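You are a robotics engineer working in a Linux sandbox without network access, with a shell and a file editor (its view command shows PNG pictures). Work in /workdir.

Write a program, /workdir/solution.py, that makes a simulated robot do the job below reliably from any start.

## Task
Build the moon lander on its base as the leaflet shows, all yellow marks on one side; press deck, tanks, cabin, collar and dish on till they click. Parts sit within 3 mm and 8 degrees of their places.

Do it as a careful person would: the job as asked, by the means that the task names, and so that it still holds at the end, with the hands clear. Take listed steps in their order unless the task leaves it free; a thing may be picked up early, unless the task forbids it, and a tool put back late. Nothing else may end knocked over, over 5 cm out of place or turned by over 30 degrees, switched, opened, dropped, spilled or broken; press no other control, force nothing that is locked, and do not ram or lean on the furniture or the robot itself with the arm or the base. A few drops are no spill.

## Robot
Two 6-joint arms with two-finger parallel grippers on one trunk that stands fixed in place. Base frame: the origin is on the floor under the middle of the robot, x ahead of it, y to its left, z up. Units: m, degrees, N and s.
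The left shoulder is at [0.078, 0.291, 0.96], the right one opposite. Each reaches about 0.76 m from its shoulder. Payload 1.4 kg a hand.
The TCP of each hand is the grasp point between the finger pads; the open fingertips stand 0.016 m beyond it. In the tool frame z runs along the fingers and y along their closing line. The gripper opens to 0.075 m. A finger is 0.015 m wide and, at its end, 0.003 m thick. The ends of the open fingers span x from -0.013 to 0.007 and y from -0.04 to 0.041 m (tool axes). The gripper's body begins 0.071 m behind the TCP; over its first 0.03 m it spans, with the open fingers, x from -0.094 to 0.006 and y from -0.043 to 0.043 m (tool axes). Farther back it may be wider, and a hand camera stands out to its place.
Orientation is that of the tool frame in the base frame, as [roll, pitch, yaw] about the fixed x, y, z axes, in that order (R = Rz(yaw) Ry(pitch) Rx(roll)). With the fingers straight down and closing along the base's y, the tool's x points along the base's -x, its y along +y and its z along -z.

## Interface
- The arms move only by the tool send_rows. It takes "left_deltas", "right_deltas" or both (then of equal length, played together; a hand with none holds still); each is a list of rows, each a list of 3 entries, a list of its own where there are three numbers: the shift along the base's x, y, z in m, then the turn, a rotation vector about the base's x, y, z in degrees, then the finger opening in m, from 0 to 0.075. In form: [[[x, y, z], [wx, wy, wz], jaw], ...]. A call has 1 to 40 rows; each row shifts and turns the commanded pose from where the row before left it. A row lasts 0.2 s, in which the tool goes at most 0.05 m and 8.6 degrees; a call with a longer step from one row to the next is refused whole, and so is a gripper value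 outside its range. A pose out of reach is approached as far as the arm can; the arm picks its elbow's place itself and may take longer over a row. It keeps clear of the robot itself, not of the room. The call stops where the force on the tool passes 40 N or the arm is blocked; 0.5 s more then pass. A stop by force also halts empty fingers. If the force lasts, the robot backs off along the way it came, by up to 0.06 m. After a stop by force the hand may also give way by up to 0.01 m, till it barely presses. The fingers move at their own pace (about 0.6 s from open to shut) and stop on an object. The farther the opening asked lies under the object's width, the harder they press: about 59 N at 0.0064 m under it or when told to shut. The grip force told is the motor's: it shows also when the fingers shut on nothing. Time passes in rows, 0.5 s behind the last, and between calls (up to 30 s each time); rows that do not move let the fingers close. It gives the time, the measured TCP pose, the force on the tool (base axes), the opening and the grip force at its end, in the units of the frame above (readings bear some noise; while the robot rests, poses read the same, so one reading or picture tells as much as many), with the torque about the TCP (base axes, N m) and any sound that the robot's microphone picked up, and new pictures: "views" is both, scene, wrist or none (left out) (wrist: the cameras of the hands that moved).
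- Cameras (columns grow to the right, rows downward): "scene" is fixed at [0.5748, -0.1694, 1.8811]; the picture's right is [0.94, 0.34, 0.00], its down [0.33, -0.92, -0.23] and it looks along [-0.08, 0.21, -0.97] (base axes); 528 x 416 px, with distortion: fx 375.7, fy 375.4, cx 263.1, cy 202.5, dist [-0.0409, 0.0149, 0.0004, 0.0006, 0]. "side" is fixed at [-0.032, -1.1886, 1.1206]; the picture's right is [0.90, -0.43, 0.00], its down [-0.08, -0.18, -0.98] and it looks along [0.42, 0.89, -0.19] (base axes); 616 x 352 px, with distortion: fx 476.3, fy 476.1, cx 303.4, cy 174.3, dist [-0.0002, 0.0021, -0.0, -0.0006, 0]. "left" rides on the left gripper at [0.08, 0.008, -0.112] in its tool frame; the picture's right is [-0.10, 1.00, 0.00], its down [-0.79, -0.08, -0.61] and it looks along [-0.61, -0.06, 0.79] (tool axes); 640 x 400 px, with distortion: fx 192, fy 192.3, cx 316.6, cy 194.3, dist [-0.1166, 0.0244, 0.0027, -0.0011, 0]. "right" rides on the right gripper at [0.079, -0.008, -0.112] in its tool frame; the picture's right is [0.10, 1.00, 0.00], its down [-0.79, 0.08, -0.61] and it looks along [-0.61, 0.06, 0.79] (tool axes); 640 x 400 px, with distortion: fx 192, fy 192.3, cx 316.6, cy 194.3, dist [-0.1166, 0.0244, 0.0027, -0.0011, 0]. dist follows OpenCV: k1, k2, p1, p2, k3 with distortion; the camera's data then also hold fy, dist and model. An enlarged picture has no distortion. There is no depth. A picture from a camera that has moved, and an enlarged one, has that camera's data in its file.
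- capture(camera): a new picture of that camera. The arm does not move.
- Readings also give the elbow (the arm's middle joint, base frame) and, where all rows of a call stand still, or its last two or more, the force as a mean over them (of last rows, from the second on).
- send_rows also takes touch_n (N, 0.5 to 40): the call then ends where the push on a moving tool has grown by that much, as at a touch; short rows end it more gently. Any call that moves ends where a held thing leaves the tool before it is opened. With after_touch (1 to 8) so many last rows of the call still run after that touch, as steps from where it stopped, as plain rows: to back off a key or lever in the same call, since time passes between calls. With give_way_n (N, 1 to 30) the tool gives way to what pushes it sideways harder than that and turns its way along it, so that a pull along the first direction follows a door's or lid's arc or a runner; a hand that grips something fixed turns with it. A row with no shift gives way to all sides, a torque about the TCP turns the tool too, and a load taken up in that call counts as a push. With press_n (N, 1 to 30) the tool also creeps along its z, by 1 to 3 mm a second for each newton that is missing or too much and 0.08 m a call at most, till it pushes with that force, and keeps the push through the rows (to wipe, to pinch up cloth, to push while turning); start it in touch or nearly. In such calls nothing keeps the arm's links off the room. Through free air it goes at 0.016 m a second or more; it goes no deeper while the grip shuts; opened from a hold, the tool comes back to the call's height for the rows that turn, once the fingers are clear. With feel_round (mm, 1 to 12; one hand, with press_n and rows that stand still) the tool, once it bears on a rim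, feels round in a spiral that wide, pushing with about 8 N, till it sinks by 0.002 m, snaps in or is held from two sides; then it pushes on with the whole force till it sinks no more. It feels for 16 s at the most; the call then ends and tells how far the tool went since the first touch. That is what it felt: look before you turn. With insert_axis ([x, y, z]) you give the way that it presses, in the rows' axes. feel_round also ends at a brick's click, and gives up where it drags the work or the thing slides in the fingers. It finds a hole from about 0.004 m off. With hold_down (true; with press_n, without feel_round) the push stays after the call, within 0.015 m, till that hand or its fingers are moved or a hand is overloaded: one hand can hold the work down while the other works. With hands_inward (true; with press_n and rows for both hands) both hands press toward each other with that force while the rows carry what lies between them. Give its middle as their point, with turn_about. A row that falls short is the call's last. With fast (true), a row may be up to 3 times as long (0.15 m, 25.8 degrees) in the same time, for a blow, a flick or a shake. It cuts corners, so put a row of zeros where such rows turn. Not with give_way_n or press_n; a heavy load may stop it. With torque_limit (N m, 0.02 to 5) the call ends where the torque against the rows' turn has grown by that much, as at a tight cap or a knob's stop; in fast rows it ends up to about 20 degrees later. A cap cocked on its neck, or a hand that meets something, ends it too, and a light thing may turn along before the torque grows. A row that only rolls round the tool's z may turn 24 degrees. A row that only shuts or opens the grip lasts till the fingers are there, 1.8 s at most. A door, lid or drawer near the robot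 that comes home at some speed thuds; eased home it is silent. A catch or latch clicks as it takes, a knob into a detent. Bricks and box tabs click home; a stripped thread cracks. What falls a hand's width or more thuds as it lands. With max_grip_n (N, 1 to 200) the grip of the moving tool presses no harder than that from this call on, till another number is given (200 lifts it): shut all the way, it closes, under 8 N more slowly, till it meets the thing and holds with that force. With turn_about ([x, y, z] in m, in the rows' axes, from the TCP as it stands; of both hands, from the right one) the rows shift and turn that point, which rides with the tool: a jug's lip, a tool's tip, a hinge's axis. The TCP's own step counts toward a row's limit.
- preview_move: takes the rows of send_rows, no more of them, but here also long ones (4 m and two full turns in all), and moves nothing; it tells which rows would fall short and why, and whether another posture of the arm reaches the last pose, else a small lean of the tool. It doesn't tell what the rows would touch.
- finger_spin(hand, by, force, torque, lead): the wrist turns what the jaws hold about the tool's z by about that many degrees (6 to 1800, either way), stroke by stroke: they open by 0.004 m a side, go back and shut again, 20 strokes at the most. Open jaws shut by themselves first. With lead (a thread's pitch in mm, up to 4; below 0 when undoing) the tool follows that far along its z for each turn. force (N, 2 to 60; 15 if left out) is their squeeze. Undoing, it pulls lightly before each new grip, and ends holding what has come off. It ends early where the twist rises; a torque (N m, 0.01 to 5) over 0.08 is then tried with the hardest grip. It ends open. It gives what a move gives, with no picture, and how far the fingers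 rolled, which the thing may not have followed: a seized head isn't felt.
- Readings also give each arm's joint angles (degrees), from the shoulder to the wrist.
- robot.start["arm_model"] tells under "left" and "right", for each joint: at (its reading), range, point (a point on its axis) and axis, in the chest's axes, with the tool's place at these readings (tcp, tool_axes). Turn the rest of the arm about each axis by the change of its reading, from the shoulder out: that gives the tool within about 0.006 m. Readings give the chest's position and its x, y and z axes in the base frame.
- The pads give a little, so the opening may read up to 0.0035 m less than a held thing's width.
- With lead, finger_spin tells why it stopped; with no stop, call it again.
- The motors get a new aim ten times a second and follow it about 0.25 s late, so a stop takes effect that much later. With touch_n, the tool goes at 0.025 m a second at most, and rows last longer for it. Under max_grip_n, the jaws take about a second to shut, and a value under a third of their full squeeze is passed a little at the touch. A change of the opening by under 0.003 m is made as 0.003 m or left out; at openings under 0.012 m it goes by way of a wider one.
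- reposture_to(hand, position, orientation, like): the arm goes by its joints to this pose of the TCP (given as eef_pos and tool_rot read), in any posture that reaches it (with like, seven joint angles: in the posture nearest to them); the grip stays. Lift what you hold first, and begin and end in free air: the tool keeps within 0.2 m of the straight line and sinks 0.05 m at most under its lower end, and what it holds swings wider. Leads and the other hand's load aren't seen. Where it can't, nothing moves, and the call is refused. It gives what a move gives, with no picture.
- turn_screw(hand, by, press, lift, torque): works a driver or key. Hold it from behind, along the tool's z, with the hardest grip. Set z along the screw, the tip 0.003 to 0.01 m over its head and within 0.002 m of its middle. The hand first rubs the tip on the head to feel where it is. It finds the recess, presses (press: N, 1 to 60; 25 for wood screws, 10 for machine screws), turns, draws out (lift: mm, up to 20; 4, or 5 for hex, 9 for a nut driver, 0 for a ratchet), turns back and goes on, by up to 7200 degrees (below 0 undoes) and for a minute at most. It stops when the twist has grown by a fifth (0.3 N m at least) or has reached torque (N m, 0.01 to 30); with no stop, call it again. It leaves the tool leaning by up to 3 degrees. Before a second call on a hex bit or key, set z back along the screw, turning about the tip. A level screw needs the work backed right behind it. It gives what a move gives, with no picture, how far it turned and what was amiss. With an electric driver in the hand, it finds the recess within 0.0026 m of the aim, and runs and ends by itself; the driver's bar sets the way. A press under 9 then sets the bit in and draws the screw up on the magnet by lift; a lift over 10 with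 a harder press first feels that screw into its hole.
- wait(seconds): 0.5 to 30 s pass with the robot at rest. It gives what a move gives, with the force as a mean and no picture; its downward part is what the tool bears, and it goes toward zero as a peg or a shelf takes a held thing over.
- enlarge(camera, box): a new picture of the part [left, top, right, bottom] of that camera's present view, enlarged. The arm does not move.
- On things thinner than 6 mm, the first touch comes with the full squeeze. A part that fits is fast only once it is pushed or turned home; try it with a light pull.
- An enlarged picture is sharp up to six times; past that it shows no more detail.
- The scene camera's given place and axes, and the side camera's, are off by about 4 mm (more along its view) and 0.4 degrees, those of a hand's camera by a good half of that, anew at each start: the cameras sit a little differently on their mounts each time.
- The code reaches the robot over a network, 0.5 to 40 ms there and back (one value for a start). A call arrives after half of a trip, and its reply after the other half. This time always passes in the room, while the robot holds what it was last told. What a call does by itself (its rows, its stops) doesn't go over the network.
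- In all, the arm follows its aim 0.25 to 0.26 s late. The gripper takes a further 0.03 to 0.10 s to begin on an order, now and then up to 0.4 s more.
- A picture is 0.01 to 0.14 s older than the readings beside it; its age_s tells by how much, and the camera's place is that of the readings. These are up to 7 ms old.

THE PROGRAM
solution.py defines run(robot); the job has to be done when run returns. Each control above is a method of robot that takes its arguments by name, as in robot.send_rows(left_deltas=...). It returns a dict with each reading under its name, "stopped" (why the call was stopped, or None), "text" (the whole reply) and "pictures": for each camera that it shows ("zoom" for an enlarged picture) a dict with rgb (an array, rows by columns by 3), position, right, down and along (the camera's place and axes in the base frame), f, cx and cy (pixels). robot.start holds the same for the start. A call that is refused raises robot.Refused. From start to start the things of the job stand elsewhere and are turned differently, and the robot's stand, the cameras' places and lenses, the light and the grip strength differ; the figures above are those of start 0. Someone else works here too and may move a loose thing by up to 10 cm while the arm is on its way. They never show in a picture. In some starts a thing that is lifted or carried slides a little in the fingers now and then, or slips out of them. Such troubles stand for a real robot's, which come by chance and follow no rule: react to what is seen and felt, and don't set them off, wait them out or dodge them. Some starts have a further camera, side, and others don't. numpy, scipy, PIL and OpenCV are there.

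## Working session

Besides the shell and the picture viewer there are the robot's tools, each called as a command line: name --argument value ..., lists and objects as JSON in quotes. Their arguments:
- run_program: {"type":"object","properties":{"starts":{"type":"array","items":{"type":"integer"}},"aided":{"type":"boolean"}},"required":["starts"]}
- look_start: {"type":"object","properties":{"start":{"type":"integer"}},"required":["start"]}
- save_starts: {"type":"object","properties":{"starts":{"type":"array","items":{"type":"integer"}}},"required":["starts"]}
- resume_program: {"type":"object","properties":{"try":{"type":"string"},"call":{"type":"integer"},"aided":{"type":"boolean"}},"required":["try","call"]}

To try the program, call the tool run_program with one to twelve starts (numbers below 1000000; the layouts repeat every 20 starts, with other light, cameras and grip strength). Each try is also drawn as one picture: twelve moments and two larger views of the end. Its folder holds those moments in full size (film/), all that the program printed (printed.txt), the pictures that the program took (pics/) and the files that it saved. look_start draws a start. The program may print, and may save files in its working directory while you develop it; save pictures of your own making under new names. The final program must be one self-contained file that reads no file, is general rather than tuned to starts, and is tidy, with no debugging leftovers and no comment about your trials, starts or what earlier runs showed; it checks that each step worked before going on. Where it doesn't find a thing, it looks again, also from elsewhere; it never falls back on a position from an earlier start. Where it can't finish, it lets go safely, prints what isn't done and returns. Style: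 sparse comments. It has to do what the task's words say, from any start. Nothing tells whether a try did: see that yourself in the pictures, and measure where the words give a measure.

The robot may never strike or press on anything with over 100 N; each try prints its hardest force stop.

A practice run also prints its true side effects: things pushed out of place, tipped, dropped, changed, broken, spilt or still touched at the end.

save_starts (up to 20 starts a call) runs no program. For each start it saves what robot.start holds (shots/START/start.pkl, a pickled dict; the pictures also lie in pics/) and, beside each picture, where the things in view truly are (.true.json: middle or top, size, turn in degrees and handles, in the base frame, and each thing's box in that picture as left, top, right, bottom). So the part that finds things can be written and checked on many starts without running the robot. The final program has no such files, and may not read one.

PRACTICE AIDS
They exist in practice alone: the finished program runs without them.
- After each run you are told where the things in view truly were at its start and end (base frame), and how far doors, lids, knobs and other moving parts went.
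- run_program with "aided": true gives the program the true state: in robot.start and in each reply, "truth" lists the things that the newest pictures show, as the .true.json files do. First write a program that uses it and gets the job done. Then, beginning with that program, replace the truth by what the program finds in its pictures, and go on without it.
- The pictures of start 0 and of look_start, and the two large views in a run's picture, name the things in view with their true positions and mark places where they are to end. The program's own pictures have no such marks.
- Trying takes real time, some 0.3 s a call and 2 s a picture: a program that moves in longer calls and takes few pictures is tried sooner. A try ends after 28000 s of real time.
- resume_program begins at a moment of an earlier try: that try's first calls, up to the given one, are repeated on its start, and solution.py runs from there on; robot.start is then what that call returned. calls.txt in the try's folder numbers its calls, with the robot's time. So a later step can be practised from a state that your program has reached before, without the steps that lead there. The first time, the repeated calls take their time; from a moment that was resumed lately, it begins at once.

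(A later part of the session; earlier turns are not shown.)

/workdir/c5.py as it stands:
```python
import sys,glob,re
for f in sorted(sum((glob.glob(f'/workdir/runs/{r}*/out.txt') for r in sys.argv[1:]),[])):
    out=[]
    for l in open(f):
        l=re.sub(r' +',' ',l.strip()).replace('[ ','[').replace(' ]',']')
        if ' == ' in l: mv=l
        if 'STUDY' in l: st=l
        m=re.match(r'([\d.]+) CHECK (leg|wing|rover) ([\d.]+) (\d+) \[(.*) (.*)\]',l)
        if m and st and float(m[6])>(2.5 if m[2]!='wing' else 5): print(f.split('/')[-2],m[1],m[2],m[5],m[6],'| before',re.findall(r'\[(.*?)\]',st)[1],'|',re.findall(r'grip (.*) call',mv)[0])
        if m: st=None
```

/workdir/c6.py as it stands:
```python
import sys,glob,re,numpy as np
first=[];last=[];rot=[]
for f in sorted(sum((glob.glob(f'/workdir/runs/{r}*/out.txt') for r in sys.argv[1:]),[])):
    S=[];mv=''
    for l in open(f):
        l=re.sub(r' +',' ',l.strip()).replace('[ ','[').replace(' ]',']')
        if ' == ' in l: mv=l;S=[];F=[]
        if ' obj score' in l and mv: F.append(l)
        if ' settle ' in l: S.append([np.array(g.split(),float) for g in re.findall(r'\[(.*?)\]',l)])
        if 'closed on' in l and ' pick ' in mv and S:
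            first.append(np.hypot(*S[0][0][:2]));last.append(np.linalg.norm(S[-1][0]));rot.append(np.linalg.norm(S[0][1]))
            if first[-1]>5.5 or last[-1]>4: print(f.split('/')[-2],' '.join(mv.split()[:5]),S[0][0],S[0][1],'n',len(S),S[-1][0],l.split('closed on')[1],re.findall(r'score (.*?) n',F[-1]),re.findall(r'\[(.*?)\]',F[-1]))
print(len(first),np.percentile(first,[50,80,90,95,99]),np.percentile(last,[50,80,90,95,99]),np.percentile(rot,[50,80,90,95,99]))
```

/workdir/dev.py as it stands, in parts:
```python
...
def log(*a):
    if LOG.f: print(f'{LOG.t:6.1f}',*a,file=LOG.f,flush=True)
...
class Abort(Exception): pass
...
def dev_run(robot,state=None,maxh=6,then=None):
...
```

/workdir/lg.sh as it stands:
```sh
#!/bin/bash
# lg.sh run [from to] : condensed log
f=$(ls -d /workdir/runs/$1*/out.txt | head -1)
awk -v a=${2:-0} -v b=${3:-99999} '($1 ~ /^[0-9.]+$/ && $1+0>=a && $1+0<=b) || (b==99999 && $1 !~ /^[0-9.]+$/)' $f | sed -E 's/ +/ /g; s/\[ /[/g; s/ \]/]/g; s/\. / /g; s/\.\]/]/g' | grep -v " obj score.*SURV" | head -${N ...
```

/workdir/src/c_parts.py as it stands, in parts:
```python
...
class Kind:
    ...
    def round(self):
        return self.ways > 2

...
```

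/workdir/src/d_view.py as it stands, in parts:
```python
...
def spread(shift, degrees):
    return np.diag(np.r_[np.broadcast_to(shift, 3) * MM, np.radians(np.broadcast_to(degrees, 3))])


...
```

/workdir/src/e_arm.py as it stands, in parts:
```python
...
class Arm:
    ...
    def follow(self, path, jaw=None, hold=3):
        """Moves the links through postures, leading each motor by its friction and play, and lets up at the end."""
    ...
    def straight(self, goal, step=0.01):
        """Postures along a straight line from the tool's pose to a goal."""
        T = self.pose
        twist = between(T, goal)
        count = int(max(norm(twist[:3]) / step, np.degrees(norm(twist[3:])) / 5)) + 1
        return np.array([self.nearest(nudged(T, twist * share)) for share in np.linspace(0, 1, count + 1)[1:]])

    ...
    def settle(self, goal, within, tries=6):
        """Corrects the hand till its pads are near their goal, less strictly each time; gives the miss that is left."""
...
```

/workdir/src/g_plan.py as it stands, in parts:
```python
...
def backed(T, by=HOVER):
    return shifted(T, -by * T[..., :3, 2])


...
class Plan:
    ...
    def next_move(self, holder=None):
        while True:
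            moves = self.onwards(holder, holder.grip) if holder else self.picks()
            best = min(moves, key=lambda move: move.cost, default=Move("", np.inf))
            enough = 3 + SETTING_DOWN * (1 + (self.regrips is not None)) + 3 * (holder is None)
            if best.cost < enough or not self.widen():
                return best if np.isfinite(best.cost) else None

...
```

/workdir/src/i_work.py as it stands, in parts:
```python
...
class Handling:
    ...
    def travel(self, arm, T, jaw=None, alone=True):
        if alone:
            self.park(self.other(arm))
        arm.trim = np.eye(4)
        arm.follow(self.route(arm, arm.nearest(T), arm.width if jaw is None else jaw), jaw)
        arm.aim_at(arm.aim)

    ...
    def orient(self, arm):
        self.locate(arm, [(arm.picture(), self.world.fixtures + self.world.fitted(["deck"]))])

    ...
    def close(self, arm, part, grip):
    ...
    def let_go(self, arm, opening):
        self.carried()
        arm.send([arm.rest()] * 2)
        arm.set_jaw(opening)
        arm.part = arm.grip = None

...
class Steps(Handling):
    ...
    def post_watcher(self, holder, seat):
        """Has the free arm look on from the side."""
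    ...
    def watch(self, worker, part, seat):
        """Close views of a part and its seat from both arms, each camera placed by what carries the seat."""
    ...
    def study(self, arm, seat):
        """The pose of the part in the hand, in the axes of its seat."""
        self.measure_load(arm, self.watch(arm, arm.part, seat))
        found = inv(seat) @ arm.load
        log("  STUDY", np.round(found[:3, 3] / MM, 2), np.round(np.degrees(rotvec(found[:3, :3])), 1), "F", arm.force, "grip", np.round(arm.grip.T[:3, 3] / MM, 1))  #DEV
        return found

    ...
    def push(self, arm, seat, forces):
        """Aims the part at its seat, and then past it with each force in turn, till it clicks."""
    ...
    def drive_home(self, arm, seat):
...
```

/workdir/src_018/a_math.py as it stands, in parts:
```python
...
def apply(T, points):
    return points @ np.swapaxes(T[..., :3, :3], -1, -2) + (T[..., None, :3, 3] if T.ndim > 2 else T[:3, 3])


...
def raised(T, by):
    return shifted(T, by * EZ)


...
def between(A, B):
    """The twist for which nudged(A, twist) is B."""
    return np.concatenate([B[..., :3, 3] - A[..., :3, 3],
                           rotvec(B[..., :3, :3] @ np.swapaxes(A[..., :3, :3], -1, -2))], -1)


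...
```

```bash
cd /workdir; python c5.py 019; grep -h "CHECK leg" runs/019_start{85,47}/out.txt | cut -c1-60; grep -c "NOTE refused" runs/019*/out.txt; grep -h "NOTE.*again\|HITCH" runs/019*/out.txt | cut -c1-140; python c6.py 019
```

```text
019_start47 671.6 leg 2.1 6.1 | before 1.9 0.4 0.2 | [-0. 11. 23.] [0. -0.7 -0.7] [1. 0. 0.]
019_start47 1294.8 wing 1.2 5.3 | before -0.5 0.8 -0.2 | [38. -22. 1.] [-0.2 1. 0.] [-0. -0. 1.]
019_start59 1009.7 wing 1.1 5.8 | before 2.3 1.1 0.2 | [-5. -0. 20.] [0.3 0. -1.] [-0. 1. 0.]
019_start62 945.6 wing 1.2 5.5 | before 0.9 0.3 0.2 | [39. 22. 1.] [-0.6 -0.8 -0.] [0. 0. -1.]
019_start64 1157.4 wing 1.3 5.4 | before -0.3 1.3 -0.1 | [38. 24. 1.] [-0.1 -1. -0.] [0. -0. 1.]
019_start85 507.4 leg 2.5 6.4 | before -1. 0.1 0.5 | [6. -5. 19.] [-0.6 0.5 -0.7] [-0.6 -0.8 -0.]
019_start85 1085.7 wing 1.4 5.2 | before 0.4 1.1 -0.1 | [38. -23. 1.] [-0.1 1. -0.] [0. -0. -1.]
019_start85 1179.8 wing 1.1 5.4 | before 0.3 0.7 0.4 | [38. 23. 1.] [-0.2 -1. -0.] [0. 0. -1.]
 301.9   CHECK leg 0.67 600 [0.6 0.4]
 400.2   CHECK leg 0.71 401 [0.3 0.7]
 507.4   CHECK leg 0.66 599 [2.5 6.4]
 606.4   CHECK leg 0.7 288 [2.1 2.5]
1330.5   CHECK leg 0.78 67 [0.5 1. ]
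1330.5   CHECK leg 0.7 298 [0.6 1.5]
1330.5   CHECK leg 0.7 298 [2.8 4.1]
1330.5   CHECK leg 0.76 66 [0.9 1.4]
 320.5   CHECK leg 0.65 580 [0.7 0.4]
 430.2   CHECK leg 0.67 572 [1.  1.1]
 523.2   CHECK leg 0.76 316 [1.4 1.3]
 671.6   CHECK leg 0.64 403 [2.1 6.1]
1458.8   CHECK leg 0.74 66 [0.8 1.3]
1458.8   CHECK leg 0.65 300 [0.8 0.9]
1458.8   CHECK leg 0.67 64 [1.7 1.5]
1458.8   CHECK leg 0.69 299 [0.8 1.1]
runs/019_start47/out.txt:0
runs/019_start50/out.txt:0
runs/019_start59/out.txt:0
runs/019_start62/out.txt:0
runs/019_start64/out.txt:0
runs/019_start74/out.txt:0
runs/019_start85/out.txt:0
 996.0 HITCH inspect < pick < advance < <lambda> < persist the cabin is not where it was
 999.9 HITCH inspect < pick < advance < <lambda> < persist the wing is not where it was
 586.2 HITCH inspect < pick < advance < <lambda> < persist the white tank is not where it was
 338.9 NOTE pick again
 679.8 HITCH next_move < advance < <lambda> < persist there is no way on with the leg
1194.1 HITCH inspect < pick < advance < <lambda> < persist the collar is not where it was
019_start59 722.8 == orange tank pick [-5.6 -1.5 -0.6] [ 0.1  0.7 -0.5] n 4 [0.  0.4 2.1]  25.0 of 26.1 ['0.68'] ['-0.6 -0.9 -0.2', '-1.3 0.3 -0.1']
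129 [1.87882942 2.79427314 3.40468971 4.31715525 4.98410129] [1.55563492 2.08422614 2.30434372 2.42651825 2.96037385] [0.41231056 0.61794796 0.73484692 0.8660254  1.07578667]
```

```bash
cd /workdir; N=100 ./lg.sh 019_start47 662 672 | grep -v "cam score" | cut -c1-140; echo; N=100 ./lg.sh 019_start85 498 508 | grep -v "cam score" | cut -c1-140
```

```text
 663.4 pushed 6 F [-7.1 3.1 6.9]
 664.4 fit#294 leg+leg obj score 0.70 n 345 strain 0.0 [0.1 -0 0] [0.2 0.1 0.4]
 664.4 STUDY [0.37 -0.1 0.03] [1.9 0.4 -0.1] F [-6.2 2.8 4.3] grip [-0 12.1 23.4]
 664.4 NOTE sunk 1 along 0.2 across -0.3 above -9.6 slide 0.46
 666.7 pushed 4 F [-3.7 1.1 5.6]
 667.4 fit#297 leg+leg obj score 0.70 n 346 strain 0.0 [0 -0 -0] [-0 -0 0.3]
 667.4 STUDY [0.41 -0.13 0.06] [1.9 0.4 0.2] F [-2.6 0.9 3.9] grip [0 12.1 23.4]
 671.6 follow left step [0.01 -1.37 -5.36 6.73 0 0] miss [-0.07 -0.24 1.21 -0.52 -0.08 -0.07]
 671.6 fit#300 leg+leg obj score 0.64 n 403 strain 5.9 [-0 0.1 -0.1] [-0.4 0.3 -6.1]
 671.6 CHECK leg 0.64 403 [2.1 6.1]
 671.6 route right spare 2.0 rows 23 [0 0] [0 0]

 499.2 pushed 6 F [0.7 -1 6.7]
 500.1 fit#219 leg+leg obj score 0.66 n 510 strain 0.2 [0 0.2 -0.4] [-0.1 -0 0.5]
 500.1 STUDY [-0.07 -0.16 -0.69] [-1.1 -0 0.5] F [-3.1 2.5 4.6] grip [6.9 -5.8 19.5]
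 500.1 NOTE sunk 3 along -0.1 across -0.1 above -10.3 slide 0.48
 502.4 pushed 4 F [-1.9 2.9 4.2]
 503.1 fit#222 leg+leg obj score 0.65 n 509 strain 0.0 [-0.1 -0 -0] [0 -0.1 -0]
 503.1 STUDY [-0.04 0.09 -0.72] [-1 0.1 0.5] F [-6.3 4.6 2.2] grip [6.8 -5.7 19.5]
 505.7 NOTE withdraw [17 15 13] [2.8 2.8 2.8]
 507.4 follow left step [2.16 -6.87 7.81 0.38 1.24 2.19] miss [-0.13 0.1 0.9 -0.89 -0.36 -0.21]
 507.4 fit#225 leg+leg obj score 0.66 n 599 strain 6.6 [-0 0.1 -0.4] [0.4 -0.2 -6.4]
 507.4 CHECK leg 0.66 599 [2.5 6.4]
 507.4 route right spare 2.0 rows 20 [0 0] [0 0]
```

```bash
cd /workdir; grep "== leg fit" runs/019_start{47,85}/out.txt | sed -E 's/ +/ /g' | cut -c1-170; cat > solution.py <<'E'
import sys;sys.path.insert(0,'/workdir')
import dev,os
from dev import *
def exp(job):
    move=job.next_move(('leg',));part=job.plan.part;arm=move.arm;seat=move.T
    job.travel(arm,raised(seat,part.kind.peg+.025)@arm.grip.T);job.orient(arm);job.post_watcher(arm,seat);job.drive_home(arm,seat)
    def measure(tag):
        f=fit(job.watch(arm,part,seat),seat,spread(1.5,3.5));log('EXP',tag,np.round(np.degrees(between(seat,f.T)[3:]),1),'hand',np.round((apply(inv(seat),apply(arm.pose,PAD))-apply(inv(seat),apply(pose,PAD)))/MM,1),'F',arm.force,round(arm.width/MM,1))
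    for way in ('up','back','up','back','back'):
        pose,grip=arm.pose,arm.grip;measure('held')
        job.let_go(arm,move.opening);part.T=seat;measure('opened')
        arm.follow(arm.straight(raised(arm.pose,HOVER) if way=='up' else backed(arm.pose)),hold=3);measure(way)
        arm.follow(arm.straight(backed(pose,.016)));arm.settle(backed(pose,.016),.0012);arm.follow(arm.straight(pose));arm.settle(pose,.0012);measure('returned')
        job.close(arm,part,grip);job.study(arm,seat);job.push(arm,seat,(4,));job.study(arm,seat)
    raise Abort()
def run(robot):
    t=robot.start['time_s']
    dev.dev_run(robot,state=('019_start47',CALL47) if t>560 else ('019_start85',CALL85),then=exp)
E
c47=$(grep "== leg fit" runs/019_start47/out.txt | tail -1 | awk '{print $NF}'); c85=$(grep "== leg fit" runs/019_start85/out.txt | sed -n 3p | awk '{print $NF}'); sed -i "s/CALL47/$c47/; s/CALL85/$c85/" solution.py; tail -2 solution.py
```

```text
runs/019_start47/out.txt: 293.9 == leg fit right 1.5 q [ 24. 47. 77. 19. 76. -16.] grip [ 8. -0. 17.] [-0.6 0. -0.8] [ 0. -1. -0.] call 253
runs/019_start47/out.txt: 390.3 == leg fit left 0.3 q [ 25. 57. 54. 42. 82. -11.] grip [ 5. 0. 21.] [-0.5 -0. -0.9] [ 0. -1. 0.] call 318
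runs/019_start47/out.txt: 489.9 == leg fit left 2.9 q [26. 69. 41. 23. 75. -7.] grip [-9. -0. 19.] [ 0.8 0. -0.6] [-0. 1. 0.] call 395
runs/019_start47/out.txt: 629.5 == leg fit left 0.0 q [ 20. 60. 56. 22. 73. -13.] grip [-0. 11. 23.] [ 0. -0.7 -0.7] [1. 0. 0.] call 486
runs/019_start85/out.txt: 269.9 == leg fit right 0.0 q [ 25. 44. 88. 0. 74. -12.] grip [-0. 12. 24.] [ 0. -0.8 -0.6] [1. 0. 0.] call 220
runs/019_start85/out.txt: 365.4 == leg fit left 0.0 q [ 26. 56. 65. 6. 77. -12.] grip [-1. 14. 23.] [ 0. -0.8 -0.6] [1. 0. 0.] call 282
runs/019_start85/out.txt: 470.3 == leg fit left 0.6 q [ 45. 65. 45. 30. 125. 39.] grip [ 6. -5. 19.] [-0.6 0.5 -0.7] [-0.6 -0.8 -0. ] call 350
runs/019_start85/out.txt: 578.1 == leg fit left 3.6 q [33. 72. 35. 20. 81. -6.] grip [-9. -0. 18.] [ 0.8 0. -0.6] [-0. 1. 0.] call 420
    t=robot.start['time_s']
    dev.dev_run(robot,state=('019_start47',486) if t>560 else ('019_start85',350),then=exp)
```

```bash
cd /workdir && cat solution.py && ls src && wc -l src/*
```

```text
import sys;sys.path.insert(0,'/workdir')
import dev,os
from dev import *
def exp(job):
    move=job.next_move(('leg',));part=job.plan.part;arm=move.arm;seat=move.T
    job.travel(arm,raised(seat,part.kind.peg+.025)@arm.grip.T);job.orient(arm);job.post_watcher(arm,seat);job.drive_home(arm,seat)
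    def measure(tag):
        f=fit(job.watch(arm,part,seat),seat,spread(1.5,3.5));log('EXP',tag,np.round(np.degrees(between(seat,f.T)[3:]),1),'hand',np.round((apply(inv(seat),apply(arm.pose,PAD))-apply(inv(seat),apply(pose,PAD)))/MM,1),'F',arm.force,round(arm.width/MM,1))
    for way in ('up','back','up','back','back'):
        pose,grip=arm.pose,arm.grip;measure('held')
        job.let_go(arm,move.opening);part.T=seat;measure('opened')
        arm.follow(arm.straight(raised(arm.pose,HOVER) if way=='up' else backed(arm.pose)),hold=3);measure(way)
        arm.follow(arm.straight(backed(pose,.016)));arm.settle(backed(pose,.016),.0012);arm.follow(arm.straight(pose));arm.settle(pose,.0012);measure('returned')
        job.close(arm,part,grip);job.study(arm,seat);job.push(arm,seat,(4,));job.study(arm,seat)
    raise Abort()
def run(robot):
    t=robot.start['time_s']
    dev.dev_run(robot,state=('019_start47',486) if t>560 else ('019_start85',350),then=exp)
a_math.py
b_shape.py
c_models.py
c_parts.py
d_view.py
e_arm.py
f_world.py
g_plan.py
h_find.py
h_scan.py
i_work.py
j_job.py
    92 src/a_math.py
   137 src/b_shape.py
   144 src/c_models.py
   221 src/c_parts.py
   304 src/d_view.py
   304 src/e_arm.py
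   155 src/f_world.py
   262 src/g_plan.py
    57 src/h_find.py
   290 src/h_scan.py
   397 src/i_work.py
   212 src/j_job.py
  2575 total
```

resume_program --try "019_start47" --call 486

```text
start 47: the program ran to its end; ended at 766 s after 152 calls; force stops 0; side effects: lander leg0 is still touched; picture: runs/020_start47/film.png
truly, at the start (base frame, m): engine bell middle [0.514, 0.172, 0.766], turned 145.0 degrees; landing leg middle [0.568, -0.359, 0.758], turned -131.0 degrees; landing leg middle [0.665, -0.246, 0.783], turned -180.0 degrees; landing leg middle [0.473, -0.251, 0.758], turned -69.0 degrees; landing leg middle [0.647, -0.345, 0.758], turned 11.0 degrees; solar wing middle [0.501, -0.153, 0.756], turned -179.0 degrees; solar wing middle [0.432, -0.066, 0.756], turned -33.0 degrees; moon rover middle [0.548, -0.221, 0.758], turned 164.0 degrees; descent deck middle [0.656, 0.212, 0.774], turned -12.0 degrees; orange lander tank middle [0.651, 0.443, 0.754], turned -158.0 degrees; orange lander tank middle [0.432, 0.18, 0.763], turned -105.0 degrees; white lander tank middle [0.391, 0.342, 0.753], turned 82.0 degrees; white lander tank middle [0.458, 0.272, 0.763], turned -77.0 degrees; crew cabin middle [0.551, 0.496, 0.763], turned 175.0 degrees; docking collar middle [0.653, -0.295, 0.759], turned 168.0 degrees; dish antenna middle [0.468, -0.377, 0.761], turned -128.0 degrees
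truly, at the end (base frame, m): engine bell middle [0.6, 0.0, 0.79], turned 133.0 degrees; landing leg middle [0.652, 0.051, 0.799], turned 45.0 degrees; landing leg middle [0.55, -0.051, 0.799], turned -135.0 degrees; landing leg middle [0.651, -0.051, 0.799], turned -45.0 degrees; landing leg middle [0.549, 0.05, 0.799], turned 136.0 degrees; solar wing middle [0.501, -0.153, 0.756], turned -179.0 degrees; solar wing middle [0.432, -0.067, 0.756], turned -33.0 degrees; moon rover middle [0.524, 0.0, 0.774], turned 90.0 degrees; descent deck middle [0.6, 0.0, 0.833], turned -90.0 degrees; orange lander tank middle [0.651, 0.443, 0.754], turned -158.0 degrees; orange lander tank middle [0.432, 0.18, 0.763], turned -105.0 degrees; white lander tank middle [0.391, 0.342, 0.753], turned 82.0 degrees; white lander tank middle [0.458, 0.272, 0.763], turned -77.0 degrees; crew cabin middle [0.551, 0.496, 0.763], turned 175.0 degrees; docking collar middle [0.653, -0.295, 0.759], turned 168.0 degrees; dish antenna middle [0.468, -0.377, 0.761], turned -128.0 degrees
```

```bash
cd /workdir && cat src/i_work.py
```

```text
# ---------------------------------------------------------------- moving and looking

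class Handling:
    """Moves the arms among the things, and measures with their cameras."""

    def __init__(self, robot):
        self.robot, self.world, self.watcher = Controls(robot), None, None
        self.arms = [Arm(self.robot, name) for name in HANDS]

    def other(self, arm):
        return self.arms[self.arms[0] is arm]

    def carried(self):
        for arm in self.arms:
            if arm.part:
                arm.part.T = arm.load

    def route(self, arm, q, jaw):
        """Postures that lead to q, with the least detour that keeps clear of everything."""
        self.carried()
        things = self.world.things(arm.part) + arm_things(self.other(arm), self.other(arm).links)
        some = [np.flatnonzero(SIDES)[k::3] for k in (0, 1)] + [SIDES == 0]
        balls = np.vstack([hand_at(np.eye(4), width, k) for width, k in zip((arm.width, jaw, jaw), some)])
        radii = np.concatenate([RADII[k] for k in some])
        if arm.part:
            points = apply(inv(arm.grip.T), arm.part.shape.sample(80))
            balls, radii = np.vstack([balls, points]), np.r_[radii, np.zeros(len(points))]
        detours = [np.array([-out, -up, 0, 0, 0, 0.0]) for out in (0, 20) for up in (0, 4, 8, 14, 22, 32)]
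        best = -np.inf, None
        for first, last in sorted(itertools.product(detours, detours), key=lambda pair: abs(np.array(pair)).sum()):
            corners = [arm.links, arm.links + first, q + last, q]
            path = np.vstack([corners[:1]] + [np.linspace(a, b, int((abs(b - a) / [4.5, 2.8, 4, 7, 7, 8]).max()) + 2)[1:]
                                              for a, b in zip(corners, corners[1:]) if (a != b).any()])
            tested = np.vstack([np.linspace(*path[:2], 6), path[2:-2], np.linspace(*path[-2:], 6)])
            at = apply(arm.pose_at(tested), balls)
            gap = np.minimum(gaps(at, radii, things, 0.03), gaps(forearm(arm.side, tested), np.full(5, 0.045), things, 0.03)).min(1)
            need = [0.7 * gap[k] + 0.25 * norm(at - at[k]).min(1) for k in (0, -1)]
            spare = (gap - np.minimum(np.min(need, 0), 0.028)).min()
            if spare > best[0]:
                best = spare, path[1:]
            if spare > -0.001:
                break
        log("  route", arm.name, "spare", round(best[0] / MM, 1), "rows", len(best[1]), first[:2], last[:2])  #DEV
        if best[0] < -0.022:
            raise Hitch(f"the {arm.name} arm finds no free way")
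        return best[1]

    def park(self, arm):
        if self.watcher is arm:
            self.watcher = None
        if abs(arm.q - PARK).max() > 5:
            arm.trim = np.eye(4)
            arm.follow(self.route(arm, PARK, arm.width), hold=0)

    def travel(self, arm, T, jaw=None, alone=True):
        if alone:
            self.park(self.other(arm))
        arm.trim = np.eye(4)
        arm.follow(self.route(arm, arm.nearest(T), arm.width if jaw is None else jaw), jaw)
        arm.aim_at(arm.aim)

    def blockers(self, arm, *but):
        """What may hide something from an arm's camera, apart from its own hand."""
        things = [self.world.base, self.world.rack] + self.world.parts
        return ([(t.shape, t.T, 0.0 if t.seat is not None or not t.kind else 0.001) for t in things
                 if t and t not in but and t is not arm.part]
                + [(shape, T, 0.001) for shape, T in self.other(arm).shapes()])

    def locate(self, arm, marks):
        """Finds where the arm's camera is; marks pairs its views with things whose places are known."""
        self.carried()
        prior, sights = arm.pose @ arm.mount, []
        for view, things in marks:
            view = copy.copy(view)
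            if arm.part:
                view.riders = view.riders + [(arm.part.shape, inv(prior) @ arm.load, 0.001)]
            sights += [Sight(view, t.shape, self.blockers(arm, t), t.T) for t in things]
        found = seek(sights, prior, arm.camera_spread())
        if found.score < 0.25 or found.score * found.count < 20:
            raise Hitch(f"the {arm.name} camera does not show what it should")
        arm.learn(found.T, 4 * found.cov)
        for view, _ in marks:
            view.T = found.T

    def orient(self, arm):
        self.locate(arm, [(arm.picture(), self.world.fixtures + self.world.fitted(["deck"]))])

    def calibrate(self, arm):
        """Finds how the camera sits on the hand, by the fingers."""
        tips = np.array([[0, y * arm.width / 2, z] for y in (-1, 1) for z in (0.016, -0.02)])
        view = arm.picture(apply(arm.pose, tips), 0.012)
        view.riders = []
        sights = [Sight(view, shape, [], T) for shape, T in hand_shapes(np.eye(4), arm.width)[:2]]
        found = fit(sights, arm.mount, spread(2.5, 0)[:, :3])
        if found.score > 0.35:
            arm.mount = found.T
        self.orient(arm)

    def inspect(self, arm, part, shift=3.0, degrees=4.0):
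        """Measures a part that lies free, and gives the sights of it."""
        sights = [Sight(arm.picture(part.corners, 0.004 * shift), part.shape, self.blockers(arm, part))]
        level = angle(part.T[:3, 2], EZ) < 3 and part.kind.name != "leg"
        root = hinged(part.T, frame(p=part.centre), [shift, shift, 1 if level else 2],
                      [1 if level else degrees] * 2 + [degrees])
        found = seek(sights, part.T, root)
        if found.count >= 30:
            if found.score < 0.33:
                self.world.doubted.append(copy.copy(part))
                raise Hitch(f"the {part.kind.name} is not where it was")
            part.T = found.T
        return sights

    def search_hand(self, arm, pivot):
        """Looks for a part that has swung about the line between the pads, or rolled about its strut."""
        part = arm.part
        axes = [pivot[:3, 1]] + [part.T[:3, :3] @ unit(ANKLE - KNEE)] * (part.kind.name == "leg" and arm.grip.width < 0.007)
        poses = [frame(turn(axis, degrees), pivot[:3, 3]) @ shifted(part.T, -pivot[:3, 3])
                 for axis in axes for degrees in range(-108, 109, 12)]
        sights = [Sight(arm.picture(np.vstack(apply(np.array(poses), part.shape.corners))), part.shape, self.blockers(arm))]
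        return max((fit(sights, T, hinged(T, pivot, [2, 0.8, 2], 5), 1) for T in poses), key=lambda found: found.support)

    def measure_load(self, arm, sights=None):
        """Measures how the part sits in the fingers."""
        self.carried()
        part, pivot = arm.part, arm.pose @ frame(p=PAD)
        found = seek(sights or [Sight(arm.picture(part.corners, 0.008), part.shape, self.blockers(arm))],
                     part.T, hinged(part.T, pivot, [1.5, 0.8, 1.5], [2.5, 4, 2.5]))
        if found.count >= 25:
            if found.score < 0.42 and not sights:
                found = max(found, self.search_hand(arm, pivot), key=lambda f: f.score - 0.15 * (f is not found))
            if found.score < 0.3:
                raise Hitch(f"the {part.kind.name} is not seen in the hand")
            part.T, arm.grip = found.T, replace(arm.grip, T=inv(found.T) @ arm.pose)

    def in_place(self, part, sights):
        """Whether the part sits where it should, as far as the sights show it."""
        found = fit(sights, part.T, spread(1.5, 2.5))
        log("  CHECK", part.kind.name, round(found.score, 2), found.count, np.round(part.off(found.T) / [MM, 1], 1))  #DEV
        return found.count < 60 or found.score > 0.2 and (part.off(found.T) < (0.003, 8)).all()

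    def close(self, arm, part, grip):
        arm.set_jaw(0)
        log("  closed on", round(arm.width / MM, 1), "of", round(grip.width / MM, 1))  #DEV
        if not grip.least < arm.width < grip.width + 0.003:
            raise Hitch(f"the fingers missed the {part.kind.name}")
        held = inv(arm.pose) @ part.T
        planned = inv(grip.T)
        held = frame(swing(held[:3, :3] @ planned[1, :3], EY)) @ held
        held = shifted(held, -apply(held @ grip.T, PAD)[1] * EY)
        arm.part, arm.grip = part, Grip(inv(held), grip.width, 0.0, grip.firm)

    def let_go(self, arm, opening):
        self.carried()
        arm.send([arm.rest()] * 2)
        arm.set_jaw(opening)
        arm.part = arm.grip = None

    def lift(self, arm, by=HOVER):
        arm.follow(arm.straight(raised(arm.pose, by)), hold=1)

    def withdraw(self, arm):
        """Takes the empty hand away, upwards or backwards, whichever gets it clear sooner."""
        self.carried()
        things, T = self.world.things() + arm_things(self.other(arm), self.other(arm).links), arm.pose
        ways = unit(np.linspace(EZ, -T[:3, 2], 3))
        gap = gaps(hand_at(T, arm.width) + ways[:, None, None] * np.linspace(0.002, HOVER, 12)[:, None, None], RADII, things, 0.005)
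        way = ways[(((0.005 - gap) ** 2).sum((1, 2)) + [0, 2e-6, 4e-6]).argmin()]
        log("  NOTE withdraw", np.round(((0.005 - gap) ** 2).sum((1, 2)) * 1e6), np.round(gap.min((1, 2)) / MM, 1)) if way[2] < 0.999 else 0  #DEV
        arm.follow(arm.straight(shifted(T, HOVER * way)), hold=1)


# ---------------------------------------------------------------- the steps of a plan

class Steps(Handling):

    def grasp_pose(self, part, move):
        """The tool's pose for a grip; among obstacles the hand does not follow all of a part's unforeseen turn."""
        goal, shares = part.T @ move.grip.T @ frame(p=PAD), np.array([0, 0.5, 1])
        back = between(goal, move.T @ move.grip.T) * [0, 0, 0, 1, 1, 1]
        T = np.array([self.world.above_ground(nudged(goal, share * back) @ frame(p=-PAD), move.opening) for share in shares])
        cost = crowding(T, np.full(3, move.opening), self.world.things(part), np.zeros((1, 3, 3))) + awkward(move.arm.joints_for(T))
        return T[(np.minimum(cost, 50 - 10 * shares) + 10 * norm(back) * shares).argmin()]

    def pick(self, part, move):
        arm, part.T = move.arm, move.T
        self.travel(arm, raised(part.T @ move.grip.T, HOVER), move.opening)
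        self.orient(arm)
        sights = self.inspect(arm, part)
        if part.kind.marked and reversed_marks(sights, part.T):
            part.T, move = part.T @ HALF_TURN, replace(move, T=move.T @ HALF_TURN, grip=replace(move.grip, T=HALF_TURN @ move.grip.T))
        for _ in range(3):
            goal = self.grasp_pose(part, move)
            tips, points = apply(goal, 0.016 * EZ), apply(part.T, part.shape.sample(200))
            top = points[norm((points - tips)[:, :2]) < move.opening / 2 + 0.012, 2].max(initial=tips[2])
            over = raised(goal, min(top - tips[2] + 0.006, HOVER - 0.004))
            arm.follow(arm.straight(over, 0.007))
            arm.settle(over, max((move.opening - move.grip.width) / 5, 0.0015), 3)
            arm.follow(arm.straight(raised(goal, 0.003), 0.007))
            self.inspect(arm, part, 1.5, 2.0)
            if arm.settle(self.grasp_pose(part, move), 0.002) < 0.0055:
                break
            log("NOTE pick again")  #DEV
        self.close(arm, part, move.grip)
        self.lift(arm)
        self.measure_load(arm)

    def set_down(self, part, move):
        arm, ground = move.arm, self.world.mat.T[2, 3]
        place = move.T @ move.grip.T @ inv(arm.grip.T)
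        place = raised(place, ground - apply(place, part.shape.corners)[:, 2].min())
        self.travel(arm, raised(place @ arm.grip.T, HOVER))
        self.orient(arm)
        self.measure_load(arm)
        arm.follow(arm.straight(raised(place @ arm.grip.T, 0.004), 0.007))
        self.sink(arm, apply(arm.load, part.shape.corners)[:, 2].min() - ground + 0.002)
        self.let_go(arm, move.opening)
        part.T = shifted(move.T, (part.centre - apply(move.T, part.shape.centre)) * [1, 1, 0])
        self.lift(arm)

    def sink(self, arm, by):
        """Lowers the hand by the shoulder alone, so that the wrist stays as it is."""
        step = -by / leverage(arm.side, arm.links, arm.pose[:3, 3])[2, 1] * np.eye(6)[1]
        arm.follow(arm.links + step * np.linspace(0, 1, int(abs(by) / 0.003) + 2)[1:, None])

    def draw_near(self, taker, giver, hold, error, within):
        """The taker measures the offered part and moves to a pose in its axes; gives the miss that is left.
        A turn of the part is put down to the giver's grip, a shift to the taker's arm."""
        part, pivot = giver.part, giver.pose @ frame(p=PAD)
        sight = Sight(taker.picture(part.corners, 0.004 * error + 0.004), part.shape, self.blockers(taker, part))
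        found = seek([sight], part.T, hinged(part.T, pivot, error, error))
        if found.score < 0.33:
            raise Hitch(f"the {taker.name} camera does not show the {part.kind.name}")
        moved = apply(found.T @ inv(part.T), pivot[:3, 3]) - pivot[:3, 3]
        taker.trim, part.T = shifted(taker.trim, -moved), shifted(found.T, -moved)
        giver.grip = replace(giver.grip, T=inv(part.T) @ giver.pose)
        if norm(between(taker.pose, part.T @ hold)[:3]) > 0.005:
            taker.follow(taker.straight(part.T @ hold, 0.006))
        return taker.settle(part.T @ hold, within, 4)

    def hand_over(self, part, move):
        taker, giver, grip = move.arm, self.other(move.arm), move.grip
        self.travel(giver, move.T @ giver.grip.T)
        self.measure_load(giver)
        self.travel(taker, backed(part.T @ grip.T), move.opening, alone=False)
        for _ in range(3):
            if all(self.draw_near(taker, giver, backed(grip.T, back), error, 0.0012 + back / 15) < 0.0055
                   for back, error in ((0.017, 5.0), (0.0, 1.5), (0.0, 1.0))):
                break
            log("NOTE hand over again")  #DEV
        self.close(taker, part, grip)
        giver.part = None
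        self.let_go(giver, giver.grip.width + 0.008)
        giver.follow(giver.straight(backed(giver.pose)), hold=0)
        self.park(giver)
        self.measure_load(taker)

    def post_watcher(self, holder, seat):
        """Has the free arm look on from the side."""
        arm = self.other(holder)
        T = vantage(arm, holder, seat, self.world)
        try:
            if T is not None:
                self.travel(arm, T, alone=False)
                self.orient(arm)
                self.watcher = arm
        except Hitch:
            self.park(arm)

    def watch(self, worker, part, seat):
        """Close views of a part and its seat from both arms, each camera placed by what carries the seat."""
        self.carried()
        carrier, sights = self.world.carrier(part.kind), []
        socket = apply(part.T, part.shape.corners[norm(part.shape.corners[:, :2]) < 0.07])
        near = [carrier] + ([self.world.carrier(carrier.kind)] if carrier.kind and carrier.kind.round else [])
        built = [self.world.base] + [thing for thing in self.world.fitted() if thing is not part]
        for arm in filter(None, (worker, self.watcher)):
            view = arm.picture(np.vstack([socket, seat[:3, 3]]), 0.016 if arm is worker else 0.03)
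            wide = [] if carrier.kind else [(arm.picture(), self.world.fixtures)]
            for marks in (near, built):
                with contextlib.suppress(Hitch):
                    self.locate(arm, [(view, marks)] + wide)
                    sights.append(Sight(view, part.shape, self.blockers(arm, part)))
                    break
        if not sights:
            raise Hitch(f"no camera shows the seat of the {part.kind.name}")
        return sights

    def study(self, arm, seat):
        """The pose of the part in the hand, in the axes of its seat."""
        self.measure_load(arm, self.watch(arm, arm.part, seat))
        found = inv(seat) @ arm.load
        log("  STUDY", np.round(found[:3, 3] / MM, 2), np.round(np.degrees(rotvec(found[:3, :3])), 1), "F", arm.force, "grip", np.round(arm.grip.T[:3, 3] / MM, 1))  #DEV
        return found

    def align(self, arm, seat, aside):
        """Brings the socket to where lowering the shoulder takes it onto the peg, or a little aside."""
        kind = arm.part.kind
        top = apply(seat, kind.peg * EZ) + aside
        for attempt in range(14):
            found = self.study(arm, seat)
            mouth = arm.load[:3, 3]
            J = leverage(arm.side, arm.links, mouth)[:3, :3]
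            slant = J[:, 1] / J[2, 1]
            height = mouth[2] - top[2]
            miss = (mouth - top - (height + 0.0007) * slant)[:2]
            turned = np.degrees(norm(rotvec(found[:3, :3])[:2 if kind.round else 3]))
            log("  miss", np.round(miss / MM, 2), "height", round(height / MM, 1), "turned", round(turned, 1))  #DEV
            if norm(miss) < (0.8 + 0.06 * attempt) * MM and turned < 2 + 0.15 * attempt and height < 0.012:
                break
            goal = shifted(seat, top - seat[:3, 3] + 0.007 * slant) @ arm.grip.T
            if height > 0.016 or turned > 1.8 + 0.15 * attempt:
                arm.follow(arm.straight(raised(goal, 0.002), 0.006))
                continue
            flat = J[:2] - np.outer(slant[:2], J[2])
            step = np.zeros(6)
            step[[0, 2]] = np.linalg.solve(flat[:, [0, 2]], -miss)
            step[:3] *= norm(flat.T) * abs(step[:3]) > 0.0004
            after = height + J[2] @ step[:3]
            if not 0.0025 < after < 0.011:
                step[1] = (0.007 - after) / J[2, 1]
            arm.follow([arm.links + step])
        return height

    def engage(self, arm, seat):
        """Lowers the socket onto its peg. It is aimed short, as the wrist lets it slide on till it drops in."""
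        kind = arm.part.kind
        slide = sliding(arm.side, arm.links, arm.load[:3, 3])
        for extra in (0, 1.2, -1.2, 0, 2.2, -2.2):
            by = self.align(arm, seat, -(2.8 * slide + extra * unit(slide)) * MM) + min(kind.peg, 0.008)
            for step in range(4):
                if step % 2 and above < 0.0022 and norm(aside) < 0.002:
                    self.push(arm, seat, (6,))
                else:
                    self.sink(arm, by)
                found = self.study(arm, seat)
                aside, above = seat[:3, :2] @ found[:2, 3], found[2, 3] - kind.peg
                log("  NOTE sunk", step, "along", round(aside @ unit(slide) / MM, 1), "across", round(np.cross(aside, unit(slide))[2] / MM, 1), "above", round(above / MM, 1), "slide", round(norm(slide), 2))  #DEV
                if above < -0.0015 and norm(aside) < (0.006 if kind.name == "bell" else 0.0027):
                    return found
                coming = np.clip(aside @ unit(slide), -0.007 * norm(slide), 0) * unit(slide)
                if norm(aside - coming) > 0.0018 + max(above - 0.001, 0) * 0.5:
                    break
                by = max(above, 0) + 0.007
            self.sink(arm, min(above, 0) - 0.012)
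        raise Hitch(f"the {kind.name} does not find its peg")

    def push(self, arm, seat, forces):
        """Aims the part at its seat, and then past it with each force in turn, till it clicks."""
        mouth, clicks = apply(inv(arm.pose), arm.load[:3, 3]), self.robot.clicks
        q = arm.trimmed(shifted(arm.load, seat[:3, 3] - arm.load[:3, 3]) @ arm.grip.T, mouth, 180)
        lead = q + arm.drag.mean(0) + np.ptp(arm.drag, axis=0) / 2 * np.eye(6)[1]
        past = windup(arm.side, q, seat[:3, 3], -EZ)
        aims, reached = list(np.linspace(arm.aim, lead, 4)[1:]), 0
        for force in forces:
            aims += [lead + f * past for f in [*np.arange(reached, force, 2.5), force, force]]
            try:
                arm.send(aims)
            except Stop:
                return
            log("  pushed", force, "F", arm.force)  #DEV
            aims, reached = [], force
            if self.robot.clicks > clicks:
                break
        arm.send([lead + f * past for f in np.linspace(reached, 1, int(reached / 6) + 2)[1:]])

    def drive_home(self, arm, seat):
        kind, clicks = arm.part.kind, self.robot.clicks
        if self.engage(arm, seat)[2, 3] > 0.014:
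            arm.follow(arm.straight(raised(seat, 0.004) @ arm.grip.T, 0.004))
            self.study(arm, seat)
        for attempt in range(3):
            if self.robot.clicks == clicks:
                self.push(arm, seat, (13, 19, 25, 31) if kind.clicks else (4 + 4 * attempt,))
            height = self.study(arm, seat)[2, 3]
            if self.robot.clicks > clicks if kind.clicks else height < 0.0013:
                return
        raise Hitch(f"the {kind.name} does not go home")

    def fit(self, part, move):
        arm, kind, seat, clicks = move.arm, part.kind, move.T, self.robot.clicks
        self.travel(arm, raised(seat, kind.peg + 0.025) @ arm.grip.T)
        self.orient(arm)
        self.post_watcher(arm, seat)
        try:
            self.drive_home(arm, seat)
        except Hitch:
            if not (kind.clicks and self.robot.clicks > clicks):
                raise
        self.let_go(arm, move.opening)
        part.T, part.seat = seat, move.seat
        self.withdraw(arm)
        if not kind.clicks and not self.in_place(part, self.watch(arm, part, seat)):
            self.world.unseat(part)
            raise Hitch(f"the {kind.name} did not stay on its seat")
        self.park(self.other(arm))
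```

```bash
cd /workdir && grep -E "EXP|HITCH|withdraw" runs/020_start47/out.txt | head -50
```

```text
 662.1 EXP held [1.  1.4 0.8] hand [-0.  -0.1 -0. ] F [-3.5  0.8  3.3] 15.0
 664.8 EXP opened [0.5 0.8 1.8] hand [ 0.  -0.2 -0. ] F [-0.9  0.3 -0.1] 23.1
 667.3 EXP up [0.2 0.8 0.7] hand [-0.5  1.1 33.1] F [-4.4  0.9 -1. ] 23.1
 676.0 EXP returned [0.4 0.9 1.7] hand [0.6 0.9 1.4] F [-1.2  0.3 -0.3] 23.1
 680.5 EXP held [1.5 1.9 1. ] hand [-0.  0.  0.] F [-3.1  2.   3.3] 15.0
 683.3 EXP opened [0.3 0.8 2.6] hand [-0.3  0.4 -1. ] F [ 3.8 -1.5  0.9] 23.1
 685.8 EXP back [0.9 1.4 5.8] hand [-0.4 25.5 26.9] F [-1.8  1.  -0.5] 23.1
 696.0 EXP returned [0.6 1.  4.4] hand [ 2.   0.3 -1.5] F [-3.   0.8 -1.2] 23.1
 700.6 EXP held [1.  1.4 1.2] hand [0. 0. 0.] F [-6.4  2.7  3. ] 15.0
 703.4 EXP opened [0.5 0.9 1.7] hand [-0.1  0.1 -0. ] F [-3.8  0.5 -0.5] 23.1
 705.9 EXP up [0.1 0.7 0.8] hand [-0.2  0.7 40.1] F [ 3.  -1.2  0.3] 23.1
 716.5 EXP returned [0.5 0.9 1. ] hand [ 1.5 -0.4  0.8] F [-2.9  0.5 -0.7] 23.1
 721.3 EXP held [0.3 0.9 0.8] hand [ 0. -0.  0.] F [-5.7  3.2  2.1] 15.0
 724.1 EXP opened [0.3 0.8 0.7] hand [ 0.1 -0.1 -0. ] F [ 1.6 -0.8 -0.5] 23.1
 726.6 EXP back [0.6 0.9 0.6] hand [-0.7 23.6 25.5] F [ 2.9  0.  -0.2] 23.1
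 741.4 EXP returned [ 0.2  0.8 -3.9] hand [-0.   0.1 -0.7] F [-1.1 -0.9 -1.1] 23.1
 745.9 EXP held [0.4 0.8 2.4] hand [0. 0. 0.] F [-5.7  3.   5.2] 15.0
 748.5 EXP opened [0.6 0.9 2. ] hand [ 0.2 -0.3  0.2] F [ 2.6 -1.5  0.8] 23.1
 751.0 EXP back [0.3 0.7 1.3] hand [ 0.8 24.2 24.6] F [ 1.2 -0.1  0.2] 23.1
 761.0 EXP returned [0.5 1.  1.2] hand [ 0.1  0.5 -0.7] F [1.3 0.1 0. ] 23.1
```

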